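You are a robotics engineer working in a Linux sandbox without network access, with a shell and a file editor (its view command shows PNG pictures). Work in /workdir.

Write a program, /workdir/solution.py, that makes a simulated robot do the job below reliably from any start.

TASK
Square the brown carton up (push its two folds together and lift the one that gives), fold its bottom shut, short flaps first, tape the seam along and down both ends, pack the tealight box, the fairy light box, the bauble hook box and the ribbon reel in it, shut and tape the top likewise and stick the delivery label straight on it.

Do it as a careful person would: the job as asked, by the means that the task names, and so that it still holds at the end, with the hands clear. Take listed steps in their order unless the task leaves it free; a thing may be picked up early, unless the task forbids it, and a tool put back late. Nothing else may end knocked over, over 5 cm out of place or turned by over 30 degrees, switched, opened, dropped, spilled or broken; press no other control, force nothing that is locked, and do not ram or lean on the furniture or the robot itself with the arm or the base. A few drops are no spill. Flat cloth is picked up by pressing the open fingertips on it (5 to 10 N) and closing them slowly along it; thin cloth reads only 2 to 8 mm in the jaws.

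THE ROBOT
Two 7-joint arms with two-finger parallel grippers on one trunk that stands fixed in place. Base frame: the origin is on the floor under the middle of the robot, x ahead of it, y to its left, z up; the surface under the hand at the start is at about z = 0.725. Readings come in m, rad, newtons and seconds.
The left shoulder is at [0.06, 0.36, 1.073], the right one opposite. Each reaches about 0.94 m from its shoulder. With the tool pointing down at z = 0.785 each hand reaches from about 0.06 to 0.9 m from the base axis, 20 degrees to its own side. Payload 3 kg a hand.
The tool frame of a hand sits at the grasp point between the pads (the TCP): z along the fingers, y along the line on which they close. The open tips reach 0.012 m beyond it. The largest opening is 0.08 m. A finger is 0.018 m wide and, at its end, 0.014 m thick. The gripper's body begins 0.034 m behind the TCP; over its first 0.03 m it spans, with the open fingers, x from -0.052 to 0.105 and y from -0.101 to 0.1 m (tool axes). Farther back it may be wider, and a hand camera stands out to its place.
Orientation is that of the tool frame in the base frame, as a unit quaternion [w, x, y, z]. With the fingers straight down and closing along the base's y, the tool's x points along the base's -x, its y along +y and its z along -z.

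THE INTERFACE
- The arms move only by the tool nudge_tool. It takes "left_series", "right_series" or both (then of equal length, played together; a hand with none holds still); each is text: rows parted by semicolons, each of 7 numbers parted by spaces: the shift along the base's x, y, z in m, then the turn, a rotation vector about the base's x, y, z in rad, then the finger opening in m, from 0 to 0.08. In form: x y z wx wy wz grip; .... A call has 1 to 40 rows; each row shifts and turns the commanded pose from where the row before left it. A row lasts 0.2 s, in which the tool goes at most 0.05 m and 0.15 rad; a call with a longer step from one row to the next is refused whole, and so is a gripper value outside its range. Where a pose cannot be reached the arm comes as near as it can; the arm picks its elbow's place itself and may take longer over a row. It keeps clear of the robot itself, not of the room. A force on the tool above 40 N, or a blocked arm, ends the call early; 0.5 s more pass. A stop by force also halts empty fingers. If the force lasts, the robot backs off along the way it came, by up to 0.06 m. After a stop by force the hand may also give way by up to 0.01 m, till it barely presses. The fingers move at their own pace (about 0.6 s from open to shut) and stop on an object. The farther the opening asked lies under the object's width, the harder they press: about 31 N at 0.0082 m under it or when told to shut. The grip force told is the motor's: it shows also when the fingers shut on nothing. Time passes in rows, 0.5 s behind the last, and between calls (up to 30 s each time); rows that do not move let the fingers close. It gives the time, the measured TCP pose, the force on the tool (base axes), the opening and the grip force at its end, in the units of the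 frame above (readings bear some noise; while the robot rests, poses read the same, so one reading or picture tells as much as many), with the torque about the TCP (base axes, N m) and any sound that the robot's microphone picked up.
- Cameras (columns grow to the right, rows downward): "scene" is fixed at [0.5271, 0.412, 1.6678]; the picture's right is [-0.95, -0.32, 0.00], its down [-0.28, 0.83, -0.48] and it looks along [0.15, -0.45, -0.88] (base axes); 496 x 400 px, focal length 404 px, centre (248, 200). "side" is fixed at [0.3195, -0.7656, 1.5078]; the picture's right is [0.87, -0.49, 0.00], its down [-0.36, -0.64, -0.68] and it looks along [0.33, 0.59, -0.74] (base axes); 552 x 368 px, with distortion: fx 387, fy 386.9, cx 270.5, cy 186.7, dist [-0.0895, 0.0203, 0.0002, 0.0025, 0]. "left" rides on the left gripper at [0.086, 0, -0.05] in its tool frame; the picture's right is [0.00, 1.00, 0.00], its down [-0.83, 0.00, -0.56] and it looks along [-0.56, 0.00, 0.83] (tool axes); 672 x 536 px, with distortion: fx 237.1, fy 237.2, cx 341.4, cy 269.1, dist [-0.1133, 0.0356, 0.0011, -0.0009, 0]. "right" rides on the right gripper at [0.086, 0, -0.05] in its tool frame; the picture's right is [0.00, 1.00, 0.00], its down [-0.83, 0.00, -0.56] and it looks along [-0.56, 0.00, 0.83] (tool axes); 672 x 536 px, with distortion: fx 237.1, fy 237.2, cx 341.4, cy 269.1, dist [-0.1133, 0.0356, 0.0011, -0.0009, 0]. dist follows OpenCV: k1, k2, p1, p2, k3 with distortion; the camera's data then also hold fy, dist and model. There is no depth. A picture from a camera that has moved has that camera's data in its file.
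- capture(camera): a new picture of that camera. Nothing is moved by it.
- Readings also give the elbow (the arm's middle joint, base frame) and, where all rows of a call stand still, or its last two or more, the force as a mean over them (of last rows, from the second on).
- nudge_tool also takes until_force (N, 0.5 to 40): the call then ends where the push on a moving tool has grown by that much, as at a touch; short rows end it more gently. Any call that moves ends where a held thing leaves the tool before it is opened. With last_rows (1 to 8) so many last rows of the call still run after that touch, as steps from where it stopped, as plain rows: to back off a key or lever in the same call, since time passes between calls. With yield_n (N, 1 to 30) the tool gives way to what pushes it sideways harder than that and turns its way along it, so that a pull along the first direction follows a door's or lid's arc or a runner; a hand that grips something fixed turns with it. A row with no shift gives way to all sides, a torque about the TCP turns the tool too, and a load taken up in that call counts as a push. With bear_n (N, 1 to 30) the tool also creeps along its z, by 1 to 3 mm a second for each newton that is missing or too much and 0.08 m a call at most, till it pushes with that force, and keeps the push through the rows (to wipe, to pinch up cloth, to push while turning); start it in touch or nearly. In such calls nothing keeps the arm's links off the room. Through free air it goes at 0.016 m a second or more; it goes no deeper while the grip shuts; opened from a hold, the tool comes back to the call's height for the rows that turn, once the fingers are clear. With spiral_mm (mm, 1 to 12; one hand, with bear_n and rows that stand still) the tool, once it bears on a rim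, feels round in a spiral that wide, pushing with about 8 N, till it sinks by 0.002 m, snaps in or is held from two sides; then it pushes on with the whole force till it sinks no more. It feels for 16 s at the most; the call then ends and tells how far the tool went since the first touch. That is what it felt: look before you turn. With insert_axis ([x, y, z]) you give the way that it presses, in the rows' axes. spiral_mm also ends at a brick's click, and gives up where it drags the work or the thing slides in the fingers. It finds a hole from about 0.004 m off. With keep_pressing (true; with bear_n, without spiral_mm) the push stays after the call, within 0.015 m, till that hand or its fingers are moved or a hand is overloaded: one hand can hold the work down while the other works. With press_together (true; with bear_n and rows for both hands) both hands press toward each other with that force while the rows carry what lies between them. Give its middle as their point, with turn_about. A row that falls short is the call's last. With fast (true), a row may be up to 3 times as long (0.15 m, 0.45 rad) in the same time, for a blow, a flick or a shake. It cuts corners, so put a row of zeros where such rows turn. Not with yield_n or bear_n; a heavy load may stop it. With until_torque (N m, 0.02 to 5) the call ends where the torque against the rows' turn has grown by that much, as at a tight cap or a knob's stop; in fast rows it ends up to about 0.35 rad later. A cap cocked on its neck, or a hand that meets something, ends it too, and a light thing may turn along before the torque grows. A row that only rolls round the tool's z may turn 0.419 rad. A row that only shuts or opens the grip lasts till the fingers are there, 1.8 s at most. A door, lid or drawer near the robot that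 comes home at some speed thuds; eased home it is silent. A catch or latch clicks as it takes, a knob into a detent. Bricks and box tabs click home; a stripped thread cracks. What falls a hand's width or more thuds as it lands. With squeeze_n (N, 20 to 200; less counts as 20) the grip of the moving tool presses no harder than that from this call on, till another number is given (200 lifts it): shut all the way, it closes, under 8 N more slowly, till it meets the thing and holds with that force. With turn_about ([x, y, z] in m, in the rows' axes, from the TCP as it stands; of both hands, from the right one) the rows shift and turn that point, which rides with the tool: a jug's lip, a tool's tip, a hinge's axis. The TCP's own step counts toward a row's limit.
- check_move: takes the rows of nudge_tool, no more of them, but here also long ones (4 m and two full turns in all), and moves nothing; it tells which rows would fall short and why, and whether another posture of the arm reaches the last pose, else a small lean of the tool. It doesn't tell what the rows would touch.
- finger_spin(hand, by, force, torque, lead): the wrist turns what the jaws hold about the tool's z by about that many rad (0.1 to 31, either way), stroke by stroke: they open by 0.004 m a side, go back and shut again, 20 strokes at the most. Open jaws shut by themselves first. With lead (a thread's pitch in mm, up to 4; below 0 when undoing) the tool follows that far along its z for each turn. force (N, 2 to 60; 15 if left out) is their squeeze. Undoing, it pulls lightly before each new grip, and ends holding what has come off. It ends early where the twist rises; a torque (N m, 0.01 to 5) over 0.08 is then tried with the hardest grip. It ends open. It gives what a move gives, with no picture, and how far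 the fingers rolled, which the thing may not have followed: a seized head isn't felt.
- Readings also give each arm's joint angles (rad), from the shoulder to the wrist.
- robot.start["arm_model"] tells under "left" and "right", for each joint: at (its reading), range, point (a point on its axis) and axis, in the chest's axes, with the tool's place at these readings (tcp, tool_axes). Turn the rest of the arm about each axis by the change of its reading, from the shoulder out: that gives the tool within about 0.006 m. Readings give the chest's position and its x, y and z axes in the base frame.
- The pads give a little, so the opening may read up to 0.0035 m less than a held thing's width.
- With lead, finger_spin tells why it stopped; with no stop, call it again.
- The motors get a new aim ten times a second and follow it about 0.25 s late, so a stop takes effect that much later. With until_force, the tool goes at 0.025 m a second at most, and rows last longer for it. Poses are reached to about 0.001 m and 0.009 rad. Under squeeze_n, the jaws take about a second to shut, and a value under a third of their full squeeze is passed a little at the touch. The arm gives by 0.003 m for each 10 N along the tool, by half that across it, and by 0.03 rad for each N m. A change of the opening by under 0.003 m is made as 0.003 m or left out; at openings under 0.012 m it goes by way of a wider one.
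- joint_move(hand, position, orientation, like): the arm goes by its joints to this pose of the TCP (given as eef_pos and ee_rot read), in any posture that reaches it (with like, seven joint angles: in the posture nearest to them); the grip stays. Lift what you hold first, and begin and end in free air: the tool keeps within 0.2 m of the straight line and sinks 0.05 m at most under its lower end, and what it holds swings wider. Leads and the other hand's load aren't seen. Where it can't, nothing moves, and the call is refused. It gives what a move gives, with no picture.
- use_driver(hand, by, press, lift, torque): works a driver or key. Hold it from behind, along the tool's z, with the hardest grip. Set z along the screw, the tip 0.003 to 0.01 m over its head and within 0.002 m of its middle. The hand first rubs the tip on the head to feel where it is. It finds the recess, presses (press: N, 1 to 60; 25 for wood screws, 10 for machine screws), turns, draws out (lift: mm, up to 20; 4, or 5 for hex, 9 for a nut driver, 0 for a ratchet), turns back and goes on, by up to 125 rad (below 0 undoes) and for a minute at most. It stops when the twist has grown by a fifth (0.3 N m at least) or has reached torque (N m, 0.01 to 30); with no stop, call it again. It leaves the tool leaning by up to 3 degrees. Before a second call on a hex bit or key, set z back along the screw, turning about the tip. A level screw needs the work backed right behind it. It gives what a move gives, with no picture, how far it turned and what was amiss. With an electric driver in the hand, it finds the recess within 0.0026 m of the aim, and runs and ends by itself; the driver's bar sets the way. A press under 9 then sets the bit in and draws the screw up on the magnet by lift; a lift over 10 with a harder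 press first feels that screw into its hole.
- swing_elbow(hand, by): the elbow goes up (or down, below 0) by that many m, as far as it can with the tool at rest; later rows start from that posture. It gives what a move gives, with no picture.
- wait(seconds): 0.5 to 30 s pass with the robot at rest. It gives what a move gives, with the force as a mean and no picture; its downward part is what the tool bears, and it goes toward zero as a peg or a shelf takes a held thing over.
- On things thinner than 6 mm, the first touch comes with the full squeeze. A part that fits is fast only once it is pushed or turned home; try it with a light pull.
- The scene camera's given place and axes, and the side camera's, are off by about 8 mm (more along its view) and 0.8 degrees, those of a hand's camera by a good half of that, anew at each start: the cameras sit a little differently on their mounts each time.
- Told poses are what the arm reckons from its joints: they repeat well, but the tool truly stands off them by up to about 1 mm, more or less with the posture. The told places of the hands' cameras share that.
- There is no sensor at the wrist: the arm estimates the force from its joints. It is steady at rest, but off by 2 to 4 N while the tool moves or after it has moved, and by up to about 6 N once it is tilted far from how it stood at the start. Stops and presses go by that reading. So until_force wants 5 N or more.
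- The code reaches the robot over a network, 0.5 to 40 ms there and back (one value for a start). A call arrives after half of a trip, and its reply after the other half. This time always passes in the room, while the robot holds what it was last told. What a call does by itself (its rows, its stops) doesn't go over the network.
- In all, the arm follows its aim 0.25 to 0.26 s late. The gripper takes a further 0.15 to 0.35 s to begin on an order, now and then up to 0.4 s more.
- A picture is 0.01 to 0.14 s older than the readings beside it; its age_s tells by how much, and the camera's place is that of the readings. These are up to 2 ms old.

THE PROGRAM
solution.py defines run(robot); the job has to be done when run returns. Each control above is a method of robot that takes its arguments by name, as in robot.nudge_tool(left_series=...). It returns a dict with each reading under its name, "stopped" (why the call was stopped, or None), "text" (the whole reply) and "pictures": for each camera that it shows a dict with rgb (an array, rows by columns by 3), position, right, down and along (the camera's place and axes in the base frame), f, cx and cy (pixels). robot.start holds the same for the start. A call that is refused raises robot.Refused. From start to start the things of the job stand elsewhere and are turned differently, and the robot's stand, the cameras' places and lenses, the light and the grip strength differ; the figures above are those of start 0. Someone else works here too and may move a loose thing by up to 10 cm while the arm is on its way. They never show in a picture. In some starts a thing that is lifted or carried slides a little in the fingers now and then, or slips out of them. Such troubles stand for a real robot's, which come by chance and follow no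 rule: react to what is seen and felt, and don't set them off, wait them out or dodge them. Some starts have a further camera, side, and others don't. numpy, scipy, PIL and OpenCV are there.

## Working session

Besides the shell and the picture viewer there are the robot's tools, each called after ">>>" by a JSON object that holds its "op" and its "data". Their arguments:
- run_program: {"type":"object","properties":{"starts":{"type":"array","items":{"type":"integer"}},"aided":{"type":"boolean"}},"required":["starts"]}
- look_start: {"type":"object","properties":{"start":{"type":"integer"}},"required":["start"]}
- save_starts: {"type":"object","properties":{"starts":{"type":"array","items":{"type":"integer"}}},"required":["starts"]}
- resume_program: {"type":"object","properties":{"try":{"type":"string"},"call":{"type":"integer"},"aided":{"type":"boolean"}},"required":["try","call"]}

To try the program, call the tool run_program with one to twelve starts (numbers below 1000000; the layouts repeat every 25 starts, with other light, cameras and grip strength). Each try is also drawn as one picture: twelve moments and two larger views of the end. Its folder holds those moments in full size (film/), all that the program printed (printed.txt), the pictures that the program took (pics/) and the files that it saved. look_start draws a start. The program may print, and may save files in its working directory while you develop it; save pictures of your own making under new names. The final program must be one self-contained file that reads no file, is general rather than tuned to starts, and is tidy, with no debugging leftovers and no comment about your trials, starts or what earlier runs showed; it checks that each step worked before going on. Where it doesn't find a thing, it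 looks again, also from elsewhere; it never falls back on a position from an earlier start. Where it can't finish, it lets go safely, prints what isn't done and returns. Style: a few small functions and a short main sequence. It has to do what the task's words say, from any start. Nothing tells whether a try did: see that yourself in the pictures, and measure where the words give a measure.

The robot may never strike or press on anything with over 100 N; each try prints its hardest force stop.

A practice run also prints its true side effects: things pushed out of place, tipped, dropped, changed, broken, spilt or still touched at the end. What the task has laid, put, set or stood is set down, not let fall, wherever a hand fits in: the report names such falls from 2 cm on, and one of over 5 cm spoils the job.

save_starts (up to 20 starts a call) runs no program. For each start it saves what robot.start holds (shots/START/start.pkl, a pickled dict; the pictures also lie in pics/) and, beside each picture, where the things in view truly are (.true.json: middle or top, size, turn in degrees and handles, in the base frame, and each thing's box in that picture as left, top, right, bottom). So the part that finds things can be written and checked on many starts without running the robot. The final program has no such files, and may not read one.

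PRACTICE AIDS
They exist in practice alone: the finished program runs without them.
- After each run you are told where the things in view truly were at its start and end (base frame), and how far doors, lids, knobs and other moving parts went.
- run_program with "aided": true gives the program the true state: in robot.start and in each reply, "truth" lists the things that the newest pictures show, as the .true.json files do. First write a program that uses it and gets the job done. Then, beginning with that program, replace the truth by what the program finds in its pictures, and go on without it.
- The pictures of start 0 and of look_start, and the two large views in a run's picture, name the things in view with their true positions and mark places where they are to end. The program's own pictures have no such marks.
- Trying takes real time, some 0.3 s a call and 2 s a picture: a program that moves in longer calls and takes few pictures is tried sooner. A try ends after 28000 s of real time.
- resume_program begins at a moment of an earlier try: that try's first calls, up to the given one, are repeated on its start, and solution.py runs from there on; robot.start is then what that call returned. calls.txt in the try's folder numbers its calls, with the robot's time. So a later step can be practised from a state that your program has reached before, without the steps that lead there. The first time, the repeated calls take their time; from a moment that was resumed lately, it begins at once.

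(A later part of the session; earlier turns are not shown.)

View /tmp/a.png

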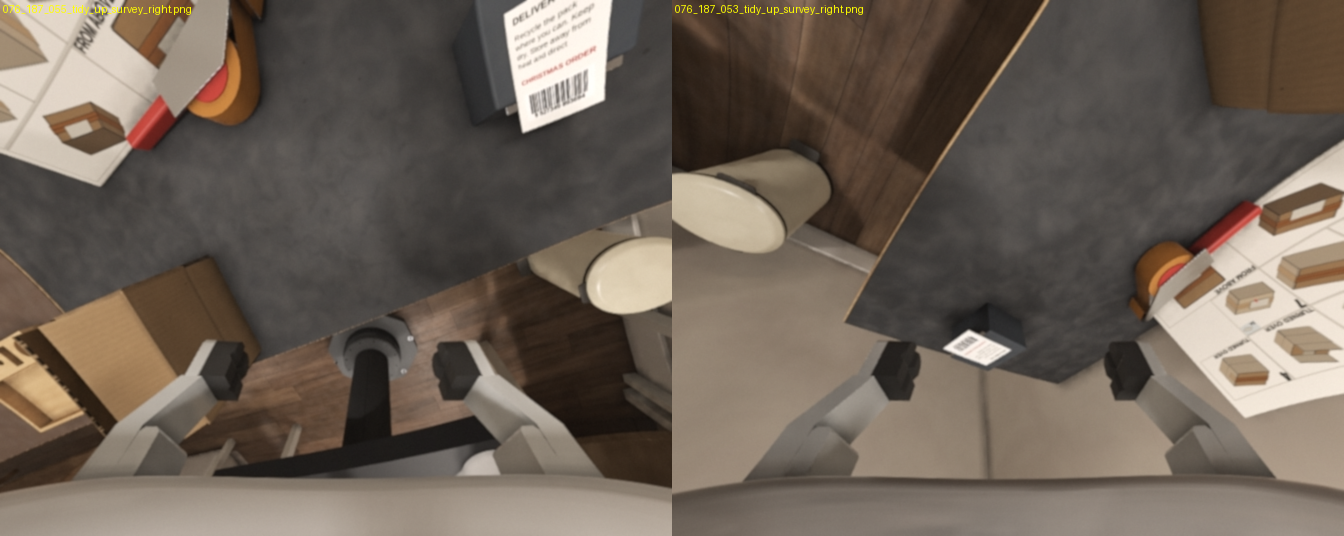

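View /tmp/b.png

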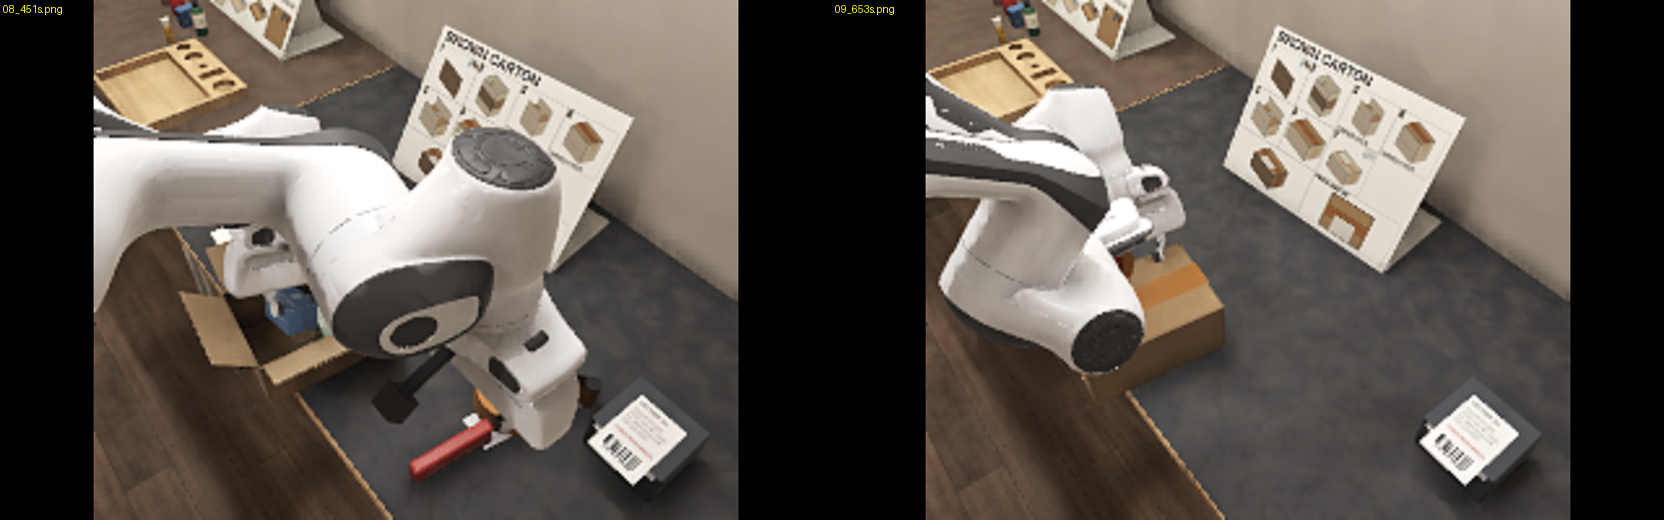

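```bash
cd /workdir; ls; wc -l src/*.py; sed -n 395,560p src/4_steps.py
```

```text
__pycache__
dev
dgun.py
dry.py
dryall.sh
ed.py
fake.py
geo.py
guns.json
kin.py
leaf.py
lk.py
mk.sh
mont.py
off.py
old
pics
runs
shots
solution.py
src
src_056
src_061
src_062
src_063
src_064
src_068
src_076
start0
t105.py
tab.py
tlie.py
tlie2.py
tpl.py
tst.py
v
vt.py
  232 src/1_core.py
  166 src/2_shapes.py
  384 src/3_sight.py
 1013 src/4_steps.py
   78 src/5_main.py
   50 src/6_dev.py
 1923 total
        spread_long_flaps(bench)
        fold_short_flaps(bench)
    if bench.form[LONG].min() < 25:
        fold_long_flaps(bench)


# ---------------------------------------------------------------- tape

# The hand leans back until the handle's tail all but rests against it, so that the nose cannot droop.
GUN_GRASP = Pose(HANDLE, aim(0, 20, 180), 0.05)
NOSE = GUN_GRASP.R.T @ (ROLLER - HANDLE)     # the roller in the tool frame


def with_gun(point, tilt, press=0):
    """The pose that has the gun's roller at the point, its nose swung from straight down toward the robot.

    The gun gives in the grip, so turning the hand further presses the roller on a wall without moving it.
    """
    R = rot(Y, tilt) @ aim(-90, 90, -90) @ DOWN @ GUN_GRASP.R
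    return Pose(np.asarray(point, float) - R @ NOSE, rot(Y, press) @ R, None)


def gun_way(start, end, *via, step=0.04, lag=1.0):
    """Poses, one for each row, that turn the gun evenly while its roller goes by way of the points, with a lag above 1 late."""
    points = np.array([start.p + start.R @ NOSE, *via, end.p + end.R @ NOSE])
    lengths = np.r_[0, np.linalg.norm(np.diff(points, axis=0), axis=1).cumsum()]
    count = int(np.ceil(max(lag * lengths[-1] / step, Rotation.from_matrix(end.R @ start.R.T).magnitude() / 0.11)))
    return [pose._replace(p=vec(*(np.interp(length, lengths, axis) for axis in points.T)) - pose.R @ NOSE)
            for length, pose in zip(lengths[-1] * np.linspace(0, 1, count + 1)[1:] ** lag, between('right', start, end, count))]


def room_at_gun(bench, spot):
    return hand_gap('right', placed(spot, GUN_GRASP), bench.points('tape gun'))


def take_gun(bench):
    arms = bench.arms
    spot = close_in(bench, 'tape gun', 'right', shifted(GUN_GRASP._replace(R=DOWN), 0.14 * Z), shifted(GUN_GRASP, 0.06 * Z))
    require(room_at_gun(bench, spot) > -0.002, 'there is no room for the hand at the tape gun')
    arms.move(spot, right=[shifted(GUN_GRASP, 0.01 * Z)], step=0.03)
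    arms.move(spot, right=[GUN_GRASP], step=0.004)
    print('   at gun', arms.force('right'), off(arms)) #D
    arms.hold('right', 'tape gun', GUN_GRASP, 200)
    arms.shift('right', 0.03 * Z, step=0.015)
    print('   gun', arms.width('right'), arms.readings['right_finger_force'], off(arms)) #D
    require(0.018 < arms.width('right') < 0.026, 'the tape gun is not well in the hand')


def put_gun_back(bench):
    """Carry the gun to its place the short way, over the carton if that is between."""
    arms, spot, start = bench.arms, bench.spot['carton'], bench.arms.goal['right']
    x, y, z = seen_from(spot, start.p + start.R @ NOSE)
    level = max(z, bench.points_of('carton')[:, 2].max() + 0.045)
    via = at(spot, [(x, y, level), (max(x, -0.02), -0.18, level)]) if y > -0.18 else ()
    above = shifted(GUN_GRASP._replace(R=aim(0, 10, 180)), 0.13 * Z)
    arms.move(right=gun_way(start, placed(bench.home, above), *via), step=0.049, turn=30)
    arms.move(bench.home, right=[shifted(GUN_GRASP, 0.025 * Z)], step=0.03)
    arms.move(bench.home, right=[shifted(GUN_GRASP, 0.0005 * Z)], step=0.006)
    print('   gun back', arms.width('right'), arms.force('right'), off(arms), arms.heard); arms.heard = '' #D
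    arms.let_go('right', 0.05)
    arms.shift('right', 0.15 * Z)
    bench.spot['tape gun'] = bench.home
    bench.look('tape gun', 'right')


def press_flaps(bench):
    """Hold both long flaps down at their near end, with a fingertip of the left hand on each."""
    def press(angle):
        radius = np.interp(angle, (35, 90), (0.058, 0.05))
        half = WIDTH / 2 - radius * sin(angle) + CARD / 2 * cos(angle)
        return tip((-0.058, 0, rim(bench) + radius * cos(angle) + CARD / 2 * sin(angle)), aim(0, 12, 180), min(0.08, 2 * half))

    spot = approach(bench, 'carton', left=shifted(press(35), 0.07 * Z))
    bench.arms.move(spot, left=[press(35)])
    bench.arms.move(spot, left=[press(angle) for angle in range(40, 91, 5)], step=0.006)
    bench.arms.shift('left', -0.01 * Z, step=0.003)
    print('   pressed', bench.arms.force('left')) #D


def run_tape(bench):
    """Up the far wall, along the seam and down the near wall, while the left hand holds the flaps shut."""
    arms, spot = bench.arms, bench.spot['carton']
    top, end = rim(bench) + CARD / 2, LENGTH / 2 + CARD

    def roll(*keys, first=(), press=0):
        """Each key is the roller's x, its height over the top, the gun's tilt and the roller's step in a row."""
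        way = [arms.goal['right'], *first]
        for x, z, tilt, step in keys:
            way += gun_way(way[-1], placed(spot, with_gun((x, 0, top + z), tilt, press)), step=step)
        arms.move(right=way[1:], step=0.049, turn=30)
        print('   roll', np.round(keys[-1], 3), round(press, 1), len(way), arms.force('right'), arms.readings['right_moment'][1], arms.width('right'), off(arms)[1], np.round(arms.readings['right_joint angles'], 2), arms.heard); arms.heard = '' #D

    def roll_on_wall(side, tilt, press, *depths):
        """Press harder wherever the roller bears lightly and the tape is not heard to come off the roll."""
        for depth in depths:
            key = (side * (end + ROLLER_RADIUS), -depth, tilt, 0.0045)
            roll(key, press=side * press)
            while not arms.hears('rip') and press < 12 and side * arms.force('right')[0] < 9:
                press += 1.3
                roll(key, press=side * press)

    beside = gun_way(arms.goal['right'], placed(spot, with_gun((end + 0.035, -0.12, top - 0.04), -5)), at(spot, (end + 0.04, -0.26, top - 0.04)), lag=1.5)
    roll((end + 0.032, -0.047, 3, 0.04), (end + 0.018, -0.047, 4, 0.008), first=beside)
    roll_on_wall(1, 3, 4, 0.046, 0.028, 0.01)
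    roll((end + 0.002, 0.004, 6, 0.004), (end + 0.002, 0.021, 6, 0.003), (end - 0.009, 0.021, -2, 0.003),
         (end - 0.012, 0.009, -4, 0.002), (end - 0.04, 0.008, -4, 0.004))
    steady = tip((0.02, 0.054, top - 0.006), from_side(1, 25), 0.07)
    arms.shift('left', 0.06 * Z)
    arms.move(spot, left=[tip((-0.05, 0.22, top + 0.09), aim(0, 12, 180)), shifted(steady, vec(0, 0.15, 0.08)),
                          shifted(steady, 0.06 * Z), shifted(steady, 0.018 * Z)])
    arms.move(spot, left=[steady], step=0.004)
    print('   steady', arms.force('left')) #D
    roll((0, 0.0075, -6, 0.008), (0.008 - end, 0.0075, -6, 0.008))
    roll((-end, 0.012, -6, 0.004), (-end - 0.006, 0.013, -30, 0.002), (-end - 0.015, 0.007, -62, 0.002), (-end - 0.015, -0.012, -62, 0.004))
    roll_on_wall(-1, -62, 5, 0.013, 0.029, 0.045)
    roll((-end - 0.005, -0.042, -42, 0.002), (-end - 0.009, -0.044, -30, 0.0007))
    roll((-end - 0.045, -0.044, -30, 0.009))
    expect_flaps(bench, slice(1, 5), 90)
    put_gun_back(bench)
    arms.shift('left', 0.1 * Z)


def is_taped(bench):
    """Whether the flaps lie shut and the tape is seen all along the seam and on both end walls."""
    if bench.form[LONG].min() < 75:
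        return False
    arms, top, end = bench.arms, rim(bench) + CARD / 2, LENGTH / 2 + CARD
    spot = inspect_carton(bench)
    views = [bench.view(hand) for hand in SIDE]
    for hand, pose in (('left', tip((-0.2, 0, top + 0.05), aim(0))), ('right', tip((0.17, 0, top + 0.05), aim(180, 12, 180)))):
        back = arms.goal[hand]
        arms.travel(spot, top + 0.12, **{hand: pose})
        views.append(bench.view(hand))
        arms.travel(height=top + 0.12, **{hand: back})
    stretches = [(views, (-0.1, 0, top), (0.1, 0, top)), (views[2:3], (-end, 0, top - 0.012), (-end, 0, top - 0.034)),
                 (views[3:], (end, 0, top - 0.012), (end, 0, top - 0.034))]
    shares = [np.any([view.shows_tape(at(spot, np.linspace(first, last, 20)), rot(Z, spot[2]) @ Y) for view in views], axis=0).mean()
              for views, first, last in stretches]
    print('   taped', np.round(shares, 2), [int(v.shows_tape(at(spot, np.linspace((x, 0, top - 0.0105), (x, 0, top - 0.0795), 70)), rot(Z, spot[2]) @ Y).sum()) + 10 for v, x in zip(views[2:], (-end, end))]) #D
    return min(shares) > 0.85


def tape(bench):
    if not is_taped(bench):
        tidy_up(bench)
        shut_flaps(bench)
        park(bench, 'right')
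        press_flaps(bench)
        take_gun(bench)
        run_tape(bench)
        require(is_taped(bench), 'the tape does not cover the seam and both ends')


# ---------------------------------------------------------------- goods

# Where each good goes: how far from its middle it is held and with what lean it is picked up;
# then the fingertips in the carton, the lean about the jaws' line and the lean along the carton.
Slot = namedtuple('Slot', 'offset pick_lean point lean tilt')
SLOTS = {'tealight box': Slot(0.03, 8, (0.024, -0.026, TABLE + 0.055), 22, 16),
         'fairy light box': Slot(0.025, 3, (-0.027, -0.024, TABLE + 0.056), 22, -16),
         'bauble hook box': Slot(0.008, 3, (0.002, 0.025, TABLE + 0.062), 3, 0),
         'ribbon reel': Slot(0, 20, (0.002, -0.037, TABLE + 0.066), 20, 0)}
Grasp = namedtuple('Grasp', 'hand pose width')


def grasp_on(size, hand, turn, lean, tilt=0, skew=0, offset=0, depth=0.011):
```

```bash
cd /workdir; sed -n 560,930p src/4_steps.py
```

```text
def grasp_on(size, hand, turn, lean, tilt=0, skew=0, offset=0, depth=0.011):
    """A pinch on the top of a good, in its own frame; a positive lean raises the hand camera."""
    length, width, height = size
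    width = length if turn % 180 == 90 else width
    R = rot(Z, turn + skew) @ rot(X, tilt) @ aim(0, lean)
    point = rot(Z, turn) @ vec(-offset, 0, TABLE + height - depth)
    return Grasp(hand, tip(point, R, min(0.08, width + 0.026 + abs(skew) / 2000)), width)


def turns_for(size, quarters):
    length, width, _ = size
    return range(0, 360, 20 if length == width else 90 if quarters and length < 0.07 else 180)


def packing_grasps(bench, name):
    size, slot = bench.size(name), SLOTS[name]
    return [grasp_on(size, 'left', turn, slot.pick_lean, offset=slot.offset) for turn in turns_for(size, False)]


def carrying_grasps(size):
    """All kinds of grasp, the plainest first."""
    length, width, height = size
    slants = [(0, 0)] if length == width else [(0, 0), (0, 15), (0, -15), (12, 0), (-12, 0), *itertools.product((12, -12), (15, -15))]
    return [grasp_on(size, hand, turn, lean, tilt, skew, depth=min(height / 2, height - 0.016))
            for hand in SIDE for tilt, skew in slants for lean in (0, -12, -22, -28, 15, 25, 35, 45, 55)
            for turn in turns_for(size, True) if skew == 0 or turn % 180 == 0]


def fingertips_at(hand, point):
    """Ways to bring the shut fingertips to a point, from all sides."""
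    return [Grasp(hand, tip(point, aim(toward + turn, lean, toward), 0), 0)
            for lean in (10, 25, 38, 48, 56) for toward in range(0, 360, 15) for turn in (180, 0)]


def lead_in(grasp):
    """The way by which the hand comes and goes: from above to a pinch, along the fingers to a touch."""
    back = Z if grasp.width else -grasp.pose.R[:, 2]
    return [shifted(grasp.pose, offset) for offset in (0.08 * back + 0.05 * Z, 0.08 * back, 0.04 * back, 0 * Z)]


def feasible(grasps, spot, others):
    """Those of the grasps on a thing at the spot that are within reach and have room, with that room."""
    for grasp in grasps:
        hand, pose = grasp.hand, placed(spot, grasp.pose)
        twist = swing_and_twist(hand, pose.R)[3] * SIDE[hand]
        slack = 0.8 - np.linalg.norm(wrist(hand, pose)[1])
        if slack > 0 and -215 < twist < 95:
            room = min(hand_gap(hand, placed(spot, stop), others) for stop in lead_in(grasp))
            if room > 0.002:
                yield grasp, min(room, 0.012, 0.002 + 0.3 * slack)


def backdrop(bench, name, spot):
    """Points on whatever may stand behind the thing."""
    back = max(0.9, at(spot, bench.shape(name)[0])[..., 0].max()) + 0.02
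    return cloud([slab(vec(back, spot[1] - 0.2, TABLE), 0.4 * Y, vec(0.1, 0, 0.25), 0.001 * X)], 0.02)


def packing_scene(bench, name):
    """Points on what will stand round the good when its turn comes."""
    others = bench.points('carton', name, *list(GOODS)[:list(GOODS).index(name)])
    return np.concatenate([others, at(WORK, cloud(carton_shape(UPRIGHT, SPLAYED)))])


def choose_grasp(bench, name, grasps, *avoid):
    """The roomiest of the grasps that the arm reaches, if any."""
    spot = bench.spot[name]
    options = feasible(grasps, spot, np.concatenate([bench.points(name), backdrop(bench, name, spot), *avoid]))
    for grasp, _ in sorted(options, key=lambda option: -option[1])[:40]:
        first, *way = [placed(spot, pose) for pose in lead_in(grasp)]
        if bench.arms.reaches(grasp.hand, bench.arms.route(grasp.hand, first, 0.98) + way):
            return grasp
    return None


def pick(bench, name, grasp):
    arms, hand = bench.arms, grasp.hand
    spot = close_in(bench, name, hand, shifted(grasp.pose, 0.1 * Z), shifted(grasp.pose, 0.025 * Z))
    arms.move(spot, **{hand: [grasp.pose]}, step=0.013)
    arms.hold(hand, name, grasp.pose, 25)
    arms.shift(hand, 0.05 * Z, step=0.025)
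    print('   picked', name, arms.width(hand), grasp.width) #D
    require(abs(arms.width(hand) - grasp.width) < 0.013, f'the {name} is not well in the hand')


def set_down(bench, hand, spot):
    arms, (name, grasp) = bench.arms, bench.arms.held[hand]
    arms.travel(spot, max(TABLE + 0.12, arms.goal[hand].p[2]), **{hand: shifted(grasp, 0.012 * Z)})
    arms.shift(hand, -0.02 * Z, until_force=6, step=0.004)
    arms.let_go(hand, grasp.grip)
    arms.shift(hand, 0.12 * Z)
    bench.spot[name] = spot


def free_spot(bench, name, grasp, limit):
    """A spot left of the limit that the carrying hand reaches and from which the good can be packed, if any."""
    others, later, here = bench.points(name), packing_scene(bench, name), bench.spot[name]
    outline = np.concatenate(bench.shape(name)[0])
    box = [(outline.min(axis=0), outline.max(axis=0) + Z)]
    spots = [vec(x, y, here[2] + turn) for x in np.arange(0.6, 0.81, 0.02) for turn in range(-100, 101, 20)
             for y in np.arange(0.08, 0.35 if grasp.hand == 'left' else 0.19, 0.02)]
    spots = [spot for spot in spots if (at(spot, outline).min(axis=0) > (0.57, limit, 0)).all()]
    for spot in sorted(spots, key=lambda spot: 0.3 * apart(spot, here) - min(spot[1], 0.25) + max(spot[0], 0.72)):
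        if gap(seen_from(spot, others), box) > 0.02 and all(any(room > 0.005 for _, room in feasible(grasps, spot, scene))
                                                            for grasps, scene in (([grasp], others), (packing_grasps(bench, name), later))):
            stops = ((here, 0.22), (here, 0.1), (spot, 0.1), (spot, 0), (spot, 0.32))
            if bench.arms.reaches(grasp.hand, [shifted(placed(place, grasp.pose), lift * Z) for place, lift in stops]):
                return spot
    return None


def move_aside(bench, name, limit):
    """Carry a good to a better spot; returns whether there is a way to."""
    park(bench, *SIDE)
    grasp = choose_grasp(bench, name, carrying_grasps(bench.size(name)))
    goal = grasp and free_spot(bench, name, grasp, limit)
    print('   bring', name, grasp and (grasp.hand, swing_and_twist(grasp.hand, placed(bench.spot[name], grasp.pose).R).round()), goal) #D
    if goal is None:
        return False
    pick(bench, name, grasp)
    set_down(bench, grasp.hand, goal)
    bench.look(name, grasp.hand)
    park(bench, grasp.hand)
    return True


def roomy_spot(bench, name, touch, bay, grasps, *avoid):
    """Where near by, toward the bay, the hand can drag a thing so that it has more room, also for the grasps; if anywhere."""
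    here, others, boxes = bench.spot[name], bench.points(name), bounds(bench.shape(name))

    def merit(spot):
        way = [here + share * (spot - here) for share in (0, 0.3, 0.6, 1)]
        rooms = [gap(seen_from(place, others), boxes) for place in way]
        squeeze = min(0, min(rooms) - min(rooms[0], 0.005), *(hand_gap(touch.hand, placed(place, touch.pose), others) for place in way))
        scene = np.concatenate([others, backdrop(bench, name, spot), *(at(spot, points) for points in avoid)])
        options = () if spot is here else feasible(grasps, spot, scene)
        gain = max([0] + [0.01 + room for _, room in options]) if grasps else 0.3 * rooms[-1]
        return gain + min(rooms[-1], 0.02) + 3 * squeeze - 0.08 * np.hypot(*(spot[:2] - bay[:2]))

    spots = [vec(x, y, here[2]) for x in np.arange(0.63, max(0.86, here[0] - 0.05), 0.035) for y in np.arange(-0.53, 0.3, 0.035)]
    best = max((spot for spot in spots if 0.03 < apart(spot, here) < 0.18), key=merit, default=here)
    return best if merit(best) > merit(here) + 0.002 else None


def drag(bench, name, touch, goal):
    """Press on a thing with the fingertips and draw it over the table."""
    arms, hand = bench.arms, touch.hand
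    first, *way = [shifted(pose, 0.012 * Z) for pose in lead_in(touch)]
    spot = approach(bench, name, 0.98, **{hand: first})
    print('   poke', name, bench.lie[name], spot.round(3), swing_and_twist(hand, placed(spot, touch.pose).R).round()) #D
    arms.move(spot, **{hand: way}, step=0.012)
    require(arms.shift(hand, -0.03 * Z, until_force=7, step=0.004), f'the hand did not meet the {name}')
    arms.shift(hand, -0.004 * Z)
    arms.shift(hand, (goal - spot) * (1, 1, 0), step=0.008)
    print('   dragged', (goal - spot).round(3), arms.force(hand)) #D
    arms.move(goal * (1, 1, 0) + spot * Z, **{hand: [way[-1], first]}, step=0.02)


def drag_out(bench, name):
    """Draw a good away from what hems it in; returns whether there is a way to."""
    top = (TABLE + bench.size(name)[2]) * Z
    touch = choose_grasp(bench, name, [touch for hand in SIDE for touch in fingertips_at(hand, top)])
    goal = touch and roomy_spot(bench, name, touch, vec(0.68, 0.2), packing_grasps(bench, name))
    if goal is not None:
        drag(bench, name, touch, goal)
    return goal is not None


def plough(bench, name):
    """Push a good out from under the left flap with the carton, moved from within, and bring that back; if it lies there."""
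    def inside(side, far, lift):
        return tip((0, side * (WIDTH / 2 - FINGER) + far, rim(bench) - 0.02 + lift), aim(90), 0.08)

    x, y, _ = seen_from(bench.spot['carton'], bench.spot[name] * (1, 1, 0))
    if abs(x) > LENGTH / 2 or not 0 < y < 0.2:
        return False
    spot = approach(bench, 'carton', right=inside(0, 0, 0.15))
    bench.arms.move(spot, right=[inside(1, -0.025, 0.06), inside(1, -0.025, 0)], step=0.02)
    bench.arms.move(spot, right=[inside(1, 0.15, 0)], step=0.008)
    print('   ploughed', bench.arms.force('right')) #D
    bench.arms.move(spot, right=[inside(-1, 0.17, 0), inside(-1, 0, 0), inside(-1, 0.03, 0)], step=0.01)
    bench.arms.shift('right', 0.15 * Z)
    return True


def fetch_goods(bench):
    """While the carton lies flat, fetch the goods that the packing hand could not take later, from the right on."""
    for name in sorted(GOODS.keys() & bench.spot, key=lambda name: bench.spot[name][1]):
        spot = bench.spot[name]
        scene = np.concatenate([packing_scene(bench, name), backdrop(bench, name, spot)])
        if not any(feasible(packing_grasps(bench, name), spot, scene)):
            move_aside(bench, name, bench.spot['carton'][1] + FOLD + 0.05)


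def over_slot(name, lift):
    slot = SLOTS[name]
    return tip(slot.point + lift * Z, rot(Y, -slot.tilt) @ aim(90, slot.lean, 90), 0.08)


def packing_grasp(bench, name):
    """A grasp from which the good can be packed; the good is first brought to where there is one."""
    for _ in range(4):
        require(name in bench.spot, f'the {name} is not found')
        grasp = choose_grasp(bench, name, packing_grasps(bench, name))
        if grasp:
            return grasp
        if not move_aside(bench, name, 0.05):
            require(plough(bench, name) or drag_out(bench, name), f'the {name} cannot be reached')
            park(bench, *SIDE)
            survey(bench)
    raise Trouble(f'the {name} cannot be gripped')


def put_in(bench, name):
    arms = bench.arms
    park(bench, 'right')
    pick(bench, name, packing_grasp(bench, name))
    spot = approach(bench, 'carton', 0.98, left=over_slot(name, 0.17))
    arms.move(spot, left=[over_slot(name, 0.06)], step=0.03)
    arms.move(spot, left=[over_slot(name, bench.size(name)[2] - GOODS[name][2])], step=0.005, until_force=9)
    print('   in', arms.force('left'), arms.goal['left'].p[2] - over_slot(name, 0).p[2], arms.width('left')) #D
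    arms.let_go('left', arms.width('left') + 0.015)
    del bench.spot[name]
    arms.shift('left', 0.035 * Z, step=0.015)
    arms.move(spot, left=[over_slot(name, 0.17)._replace(grip=None)])


def is_packed(bench, name):
    """Whether the good is seen in the carton, on its floor or on other goods."""
    x, y, _ = approach(bench, 'carton', 0.98, left=over_slot(name, 0.17))
    views, inside = [bench.view('left')], (x - 0.1, x + 0.1, y - 0.07, y + 0.07)
    return bench.find_lie(name, views, inside, levels=(0.007, 0.043)) > 0.7


def pack(bench, name):
    if name in bench.spot:
        put_in(bench, name)
    require(is_packed(bench, name), f'the {name} is not seen in the carton')
    bench.stowed.add(name)


# ---------------------------------------------------------------- a fallen tape gun

TAIL = vec(-0.168, *HANDLE[1:])          # gripped here, the gun swings nose down
TAIL_TO_NOSE = 0.285
BAY = vec(0.75, -0.39, 0)                # free space beside the work place


def gun_body(lie):
    """Points on all of the gun but its tail."""
    points = cloud(gun_shape(lie))
    return points[points[:, 0] > TAIL[0] + 0.04]


def tail_grasps(lie):
    return [Grasp('right', Pose(in_lie(lie, TAIL), rot(X, tilt) @ aim(turn, lean, 180), 0.05), 0.022)
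            for tilt in (0, 14, -14) for lean in (0, 20, -20, 35, -35) for turn in (0, 180) if lie <= HUB_DOWN]


def lay_gun(bench):
    """Let the gun hang from its tail, turn it, and lay it down in the bay from its nose on, hub up."""
    arms, (x, y, z), R = bench.arms, *bench.arms.goal['right'][:2]
    turn = 0 if arms.held['right'][1].R[:, 1] @ LIES[bench.lie['tape gun']][0] @ Y > 0 else 180

    def raised(angle):
        arc = TAIL_TO_NOSE * vec(1.15 * (1 - cos(angle)), 0, sin(angle))
        return Pose(TAIL + arc, aim(turn, np.interp(angle, (0, 40), (15, 50)), 180), None)

    hanging = at(BAY, (-0.03, TAIL[1], 1.13))
    way = [Pose(point, R, None) for point in (vec(x, y, max(z, 1.0)), vec(min(x, 0.78), *hanging[1:]), hanging)]
    arms.move(right=[*way, Pose(hanging, aim(turn), None)], step=0.015, turn=5)
    print('   hanging', arms.width('right'), arms.force('right'), arms.readings['right_moment']) #D
    arms.move(BAY, right=[raised(angle) for angle in range(70, -1, -5)], step=0.012, turn=5, squeeze_n=200)
    print('   laid', arms.width('right'), arms.force('right'), arms.readings['right_moment'], arms.heard); arms.heard = '' #D
    arms.let_go('right', 0.05)
    arms.shift('right', 0.15 * Z)
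    bench.lie['tape gun'], bench.spot['tape gun'] = HUB_UP, BAY


def lift_gun(bench):
    """Take a gun that lies flat by its tail and lay it down afresh, if the tail is free."""
    lie = bench.lie['tape gun']
    grasp = choose_grasp(bench, 'tape gun', tail_grasps(lie), at(bench.spot['tape gun'], gun_body(lie)))
    if grasp:
        pick(bench, 'tape gun', grasp)
        lay_gun(bench)
    return grasp


def uncover_gun(bench):
    """Slide the carton to the left, off a gun that lies behind it or leans on it."""
    here, others = bench.spot['carton'], bench.points('carton', 'tape gun')
    outline = [((-LENGTH / 2, -WIDTH / 2, 0), (LENGTH / 2, WIDTH / 2, 2))]
    least = min(0.01, gap(seen_from(here, others), outline) - 0.003)
    spots = (vec(*at(here, far * Y)[:2], here[2]) for far in np.arange(0, 0.05 - here[1], 0.01))
    free = list(itertools.takewhile(lambda spot: gap(seen_from(spot, others), outline) > least, spots))
    if len(free) > 4:
        slide_carton(bench, free[-1])
    return len(free) > 4


def tip_gun_over(bench):
    """Push a gun that stands on edge at the top of its roll, if it has room to fall flat."""
    arms, spot, lie, others = bench.arms, bench.spot['tape gun'], bench.lie['tape gun'], bench.points('tape gun')
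    for push in (-LIES[lie][0] @ Z, LIES[lie][0] @ Z) if lie in (ON_ROLL, ON_ROLLER) else ():
        falls = [vec(*at(spot, far * push)[:2], spot[2]) for far in (0.05, 0.11)]
        clear = falls[1][0] > 0.6 and min(gap(seen_from(fall, others), bounds(gun_shape(lie))) for fall in falls) > -0.01
        touch = clear and choose_grasp(bench, 'tape gun', fingertips_at('right', (TABLE + 0.083) * Z - 0.056 * push),
                                       bench.points_of('tape gun'), others - 0.09 * rot(Z, spot[2]) @ push)
        if touch:
            spot = approach(bench, 'tape gun', 0.98, right=lead_in(touch)[0])
            way = [shifted(touch.pose, far * push + up * Z) for far, up in ((0.014, 0), (0.036, 0.016), (0.09, 0.02))]
            arms.move(spot, right=lead_in(touch), step=0.02)
            arms.move(spot, right=way, step=0.005)
            print('   tipped', arms.force('right'), arms.heard); arms.heard = '' #D
            arms.shift('right', 0.15 * Z)
            return True
    return False


def drag_gun(bench):
    """Press on the gun's roll, or else on its nose or its tail, and draw it home or toward a better spot."""
    lie, here = bench.lie['tape gun'], bench.spot['tape gun']
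    almost_home = gun_near(bench, bench.home, 0.06)
    roll, roller = gun_shape(lie)[0], in_lie(lie, drum(*ROLLER[:2], ROLLER_RADIUS, (TABLE, TABLE + 0.058)))
    tops = [(vec(0, -0.008, TAIL[2]), roll[..., 2].max(), roller), (ROLLER, roller[..., 2].max(), roll), (TAIL, TAIL[2] + 0.016, roll)]
    for point, height, other_part in tops[:1 if lie > HUB_DOWN else 3]:
        touches = fingertips_at('right', vec(*in_lie(lie, point)[:2], height))
        touch = choose_grasp(bench, 'tape gun', touches, at(here, cloud([other_part])))
        goal = touch and (bench.home if almost_home else roomy_spot(bench, 'tape gun', touch, BAY, tail_grasps(lie)[:6], gun_body(lie)))
        if goal is not None:
            drag(bench, 'tape gun', touch, goal)
            return True
    return False


def gun_near(bench, spot, limit):
    """Whether the gun lies hub up within the limit of the spot."""
    return 'tape gun' in bench.spot and bench.lie['tape gun'] == HUB_UP and apart(bench.spot['tape gun'], spot) < limit


def tidy_up(bench):
    """Make sure that the gun lies in its place, also after it has slipped from the hand, and the carton in the work place."""
    for _ in range(10):
        spot = bench.spot.get('tape gun')
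        if gun_near(bench, bench.home, 0.025) and room_at_gun(bench, spot) > 0:
            if apart(bench.spot['carton'], WORK) > 0.03:
                slide_carton(bench, WORK)
            return
        park(bench, *SIDE)
        handy = gun_near(bench, bench.home, 0.08) or gun_near(bench, BAY, 0.08)
        if handy and choose_grasp(bench, 'tape gun', [Grasp('right', GUN_GRASP, 0.022)]):
            take_gun(bench)
            put_gun_back(bench)
        else:
            remedies = [] if spot is None else [drag_gun, lift_gun] if handy else [lift_gun, tip_gun_over, drag_gun]
            require(any(remedy(bench) for remedy in (*remedies, uncover_gun)), 'the tape gun cannot be reached')
            park(bench, 'right')
            survey(bench)
    raise Trouble('the tape gun is not in its place')


# ---------------------------------------------------------------- label

LABEL_PLACE = vec(-0.02, 0.03, 0)        # on the top's left half, its long side along the seam


def flat_hand(point, slope, grip=None):
    """Fingers one above the other, pointing along x and down by the slope."""
    return tip(point, aim(90, 90 - slope, 180), grip)
```

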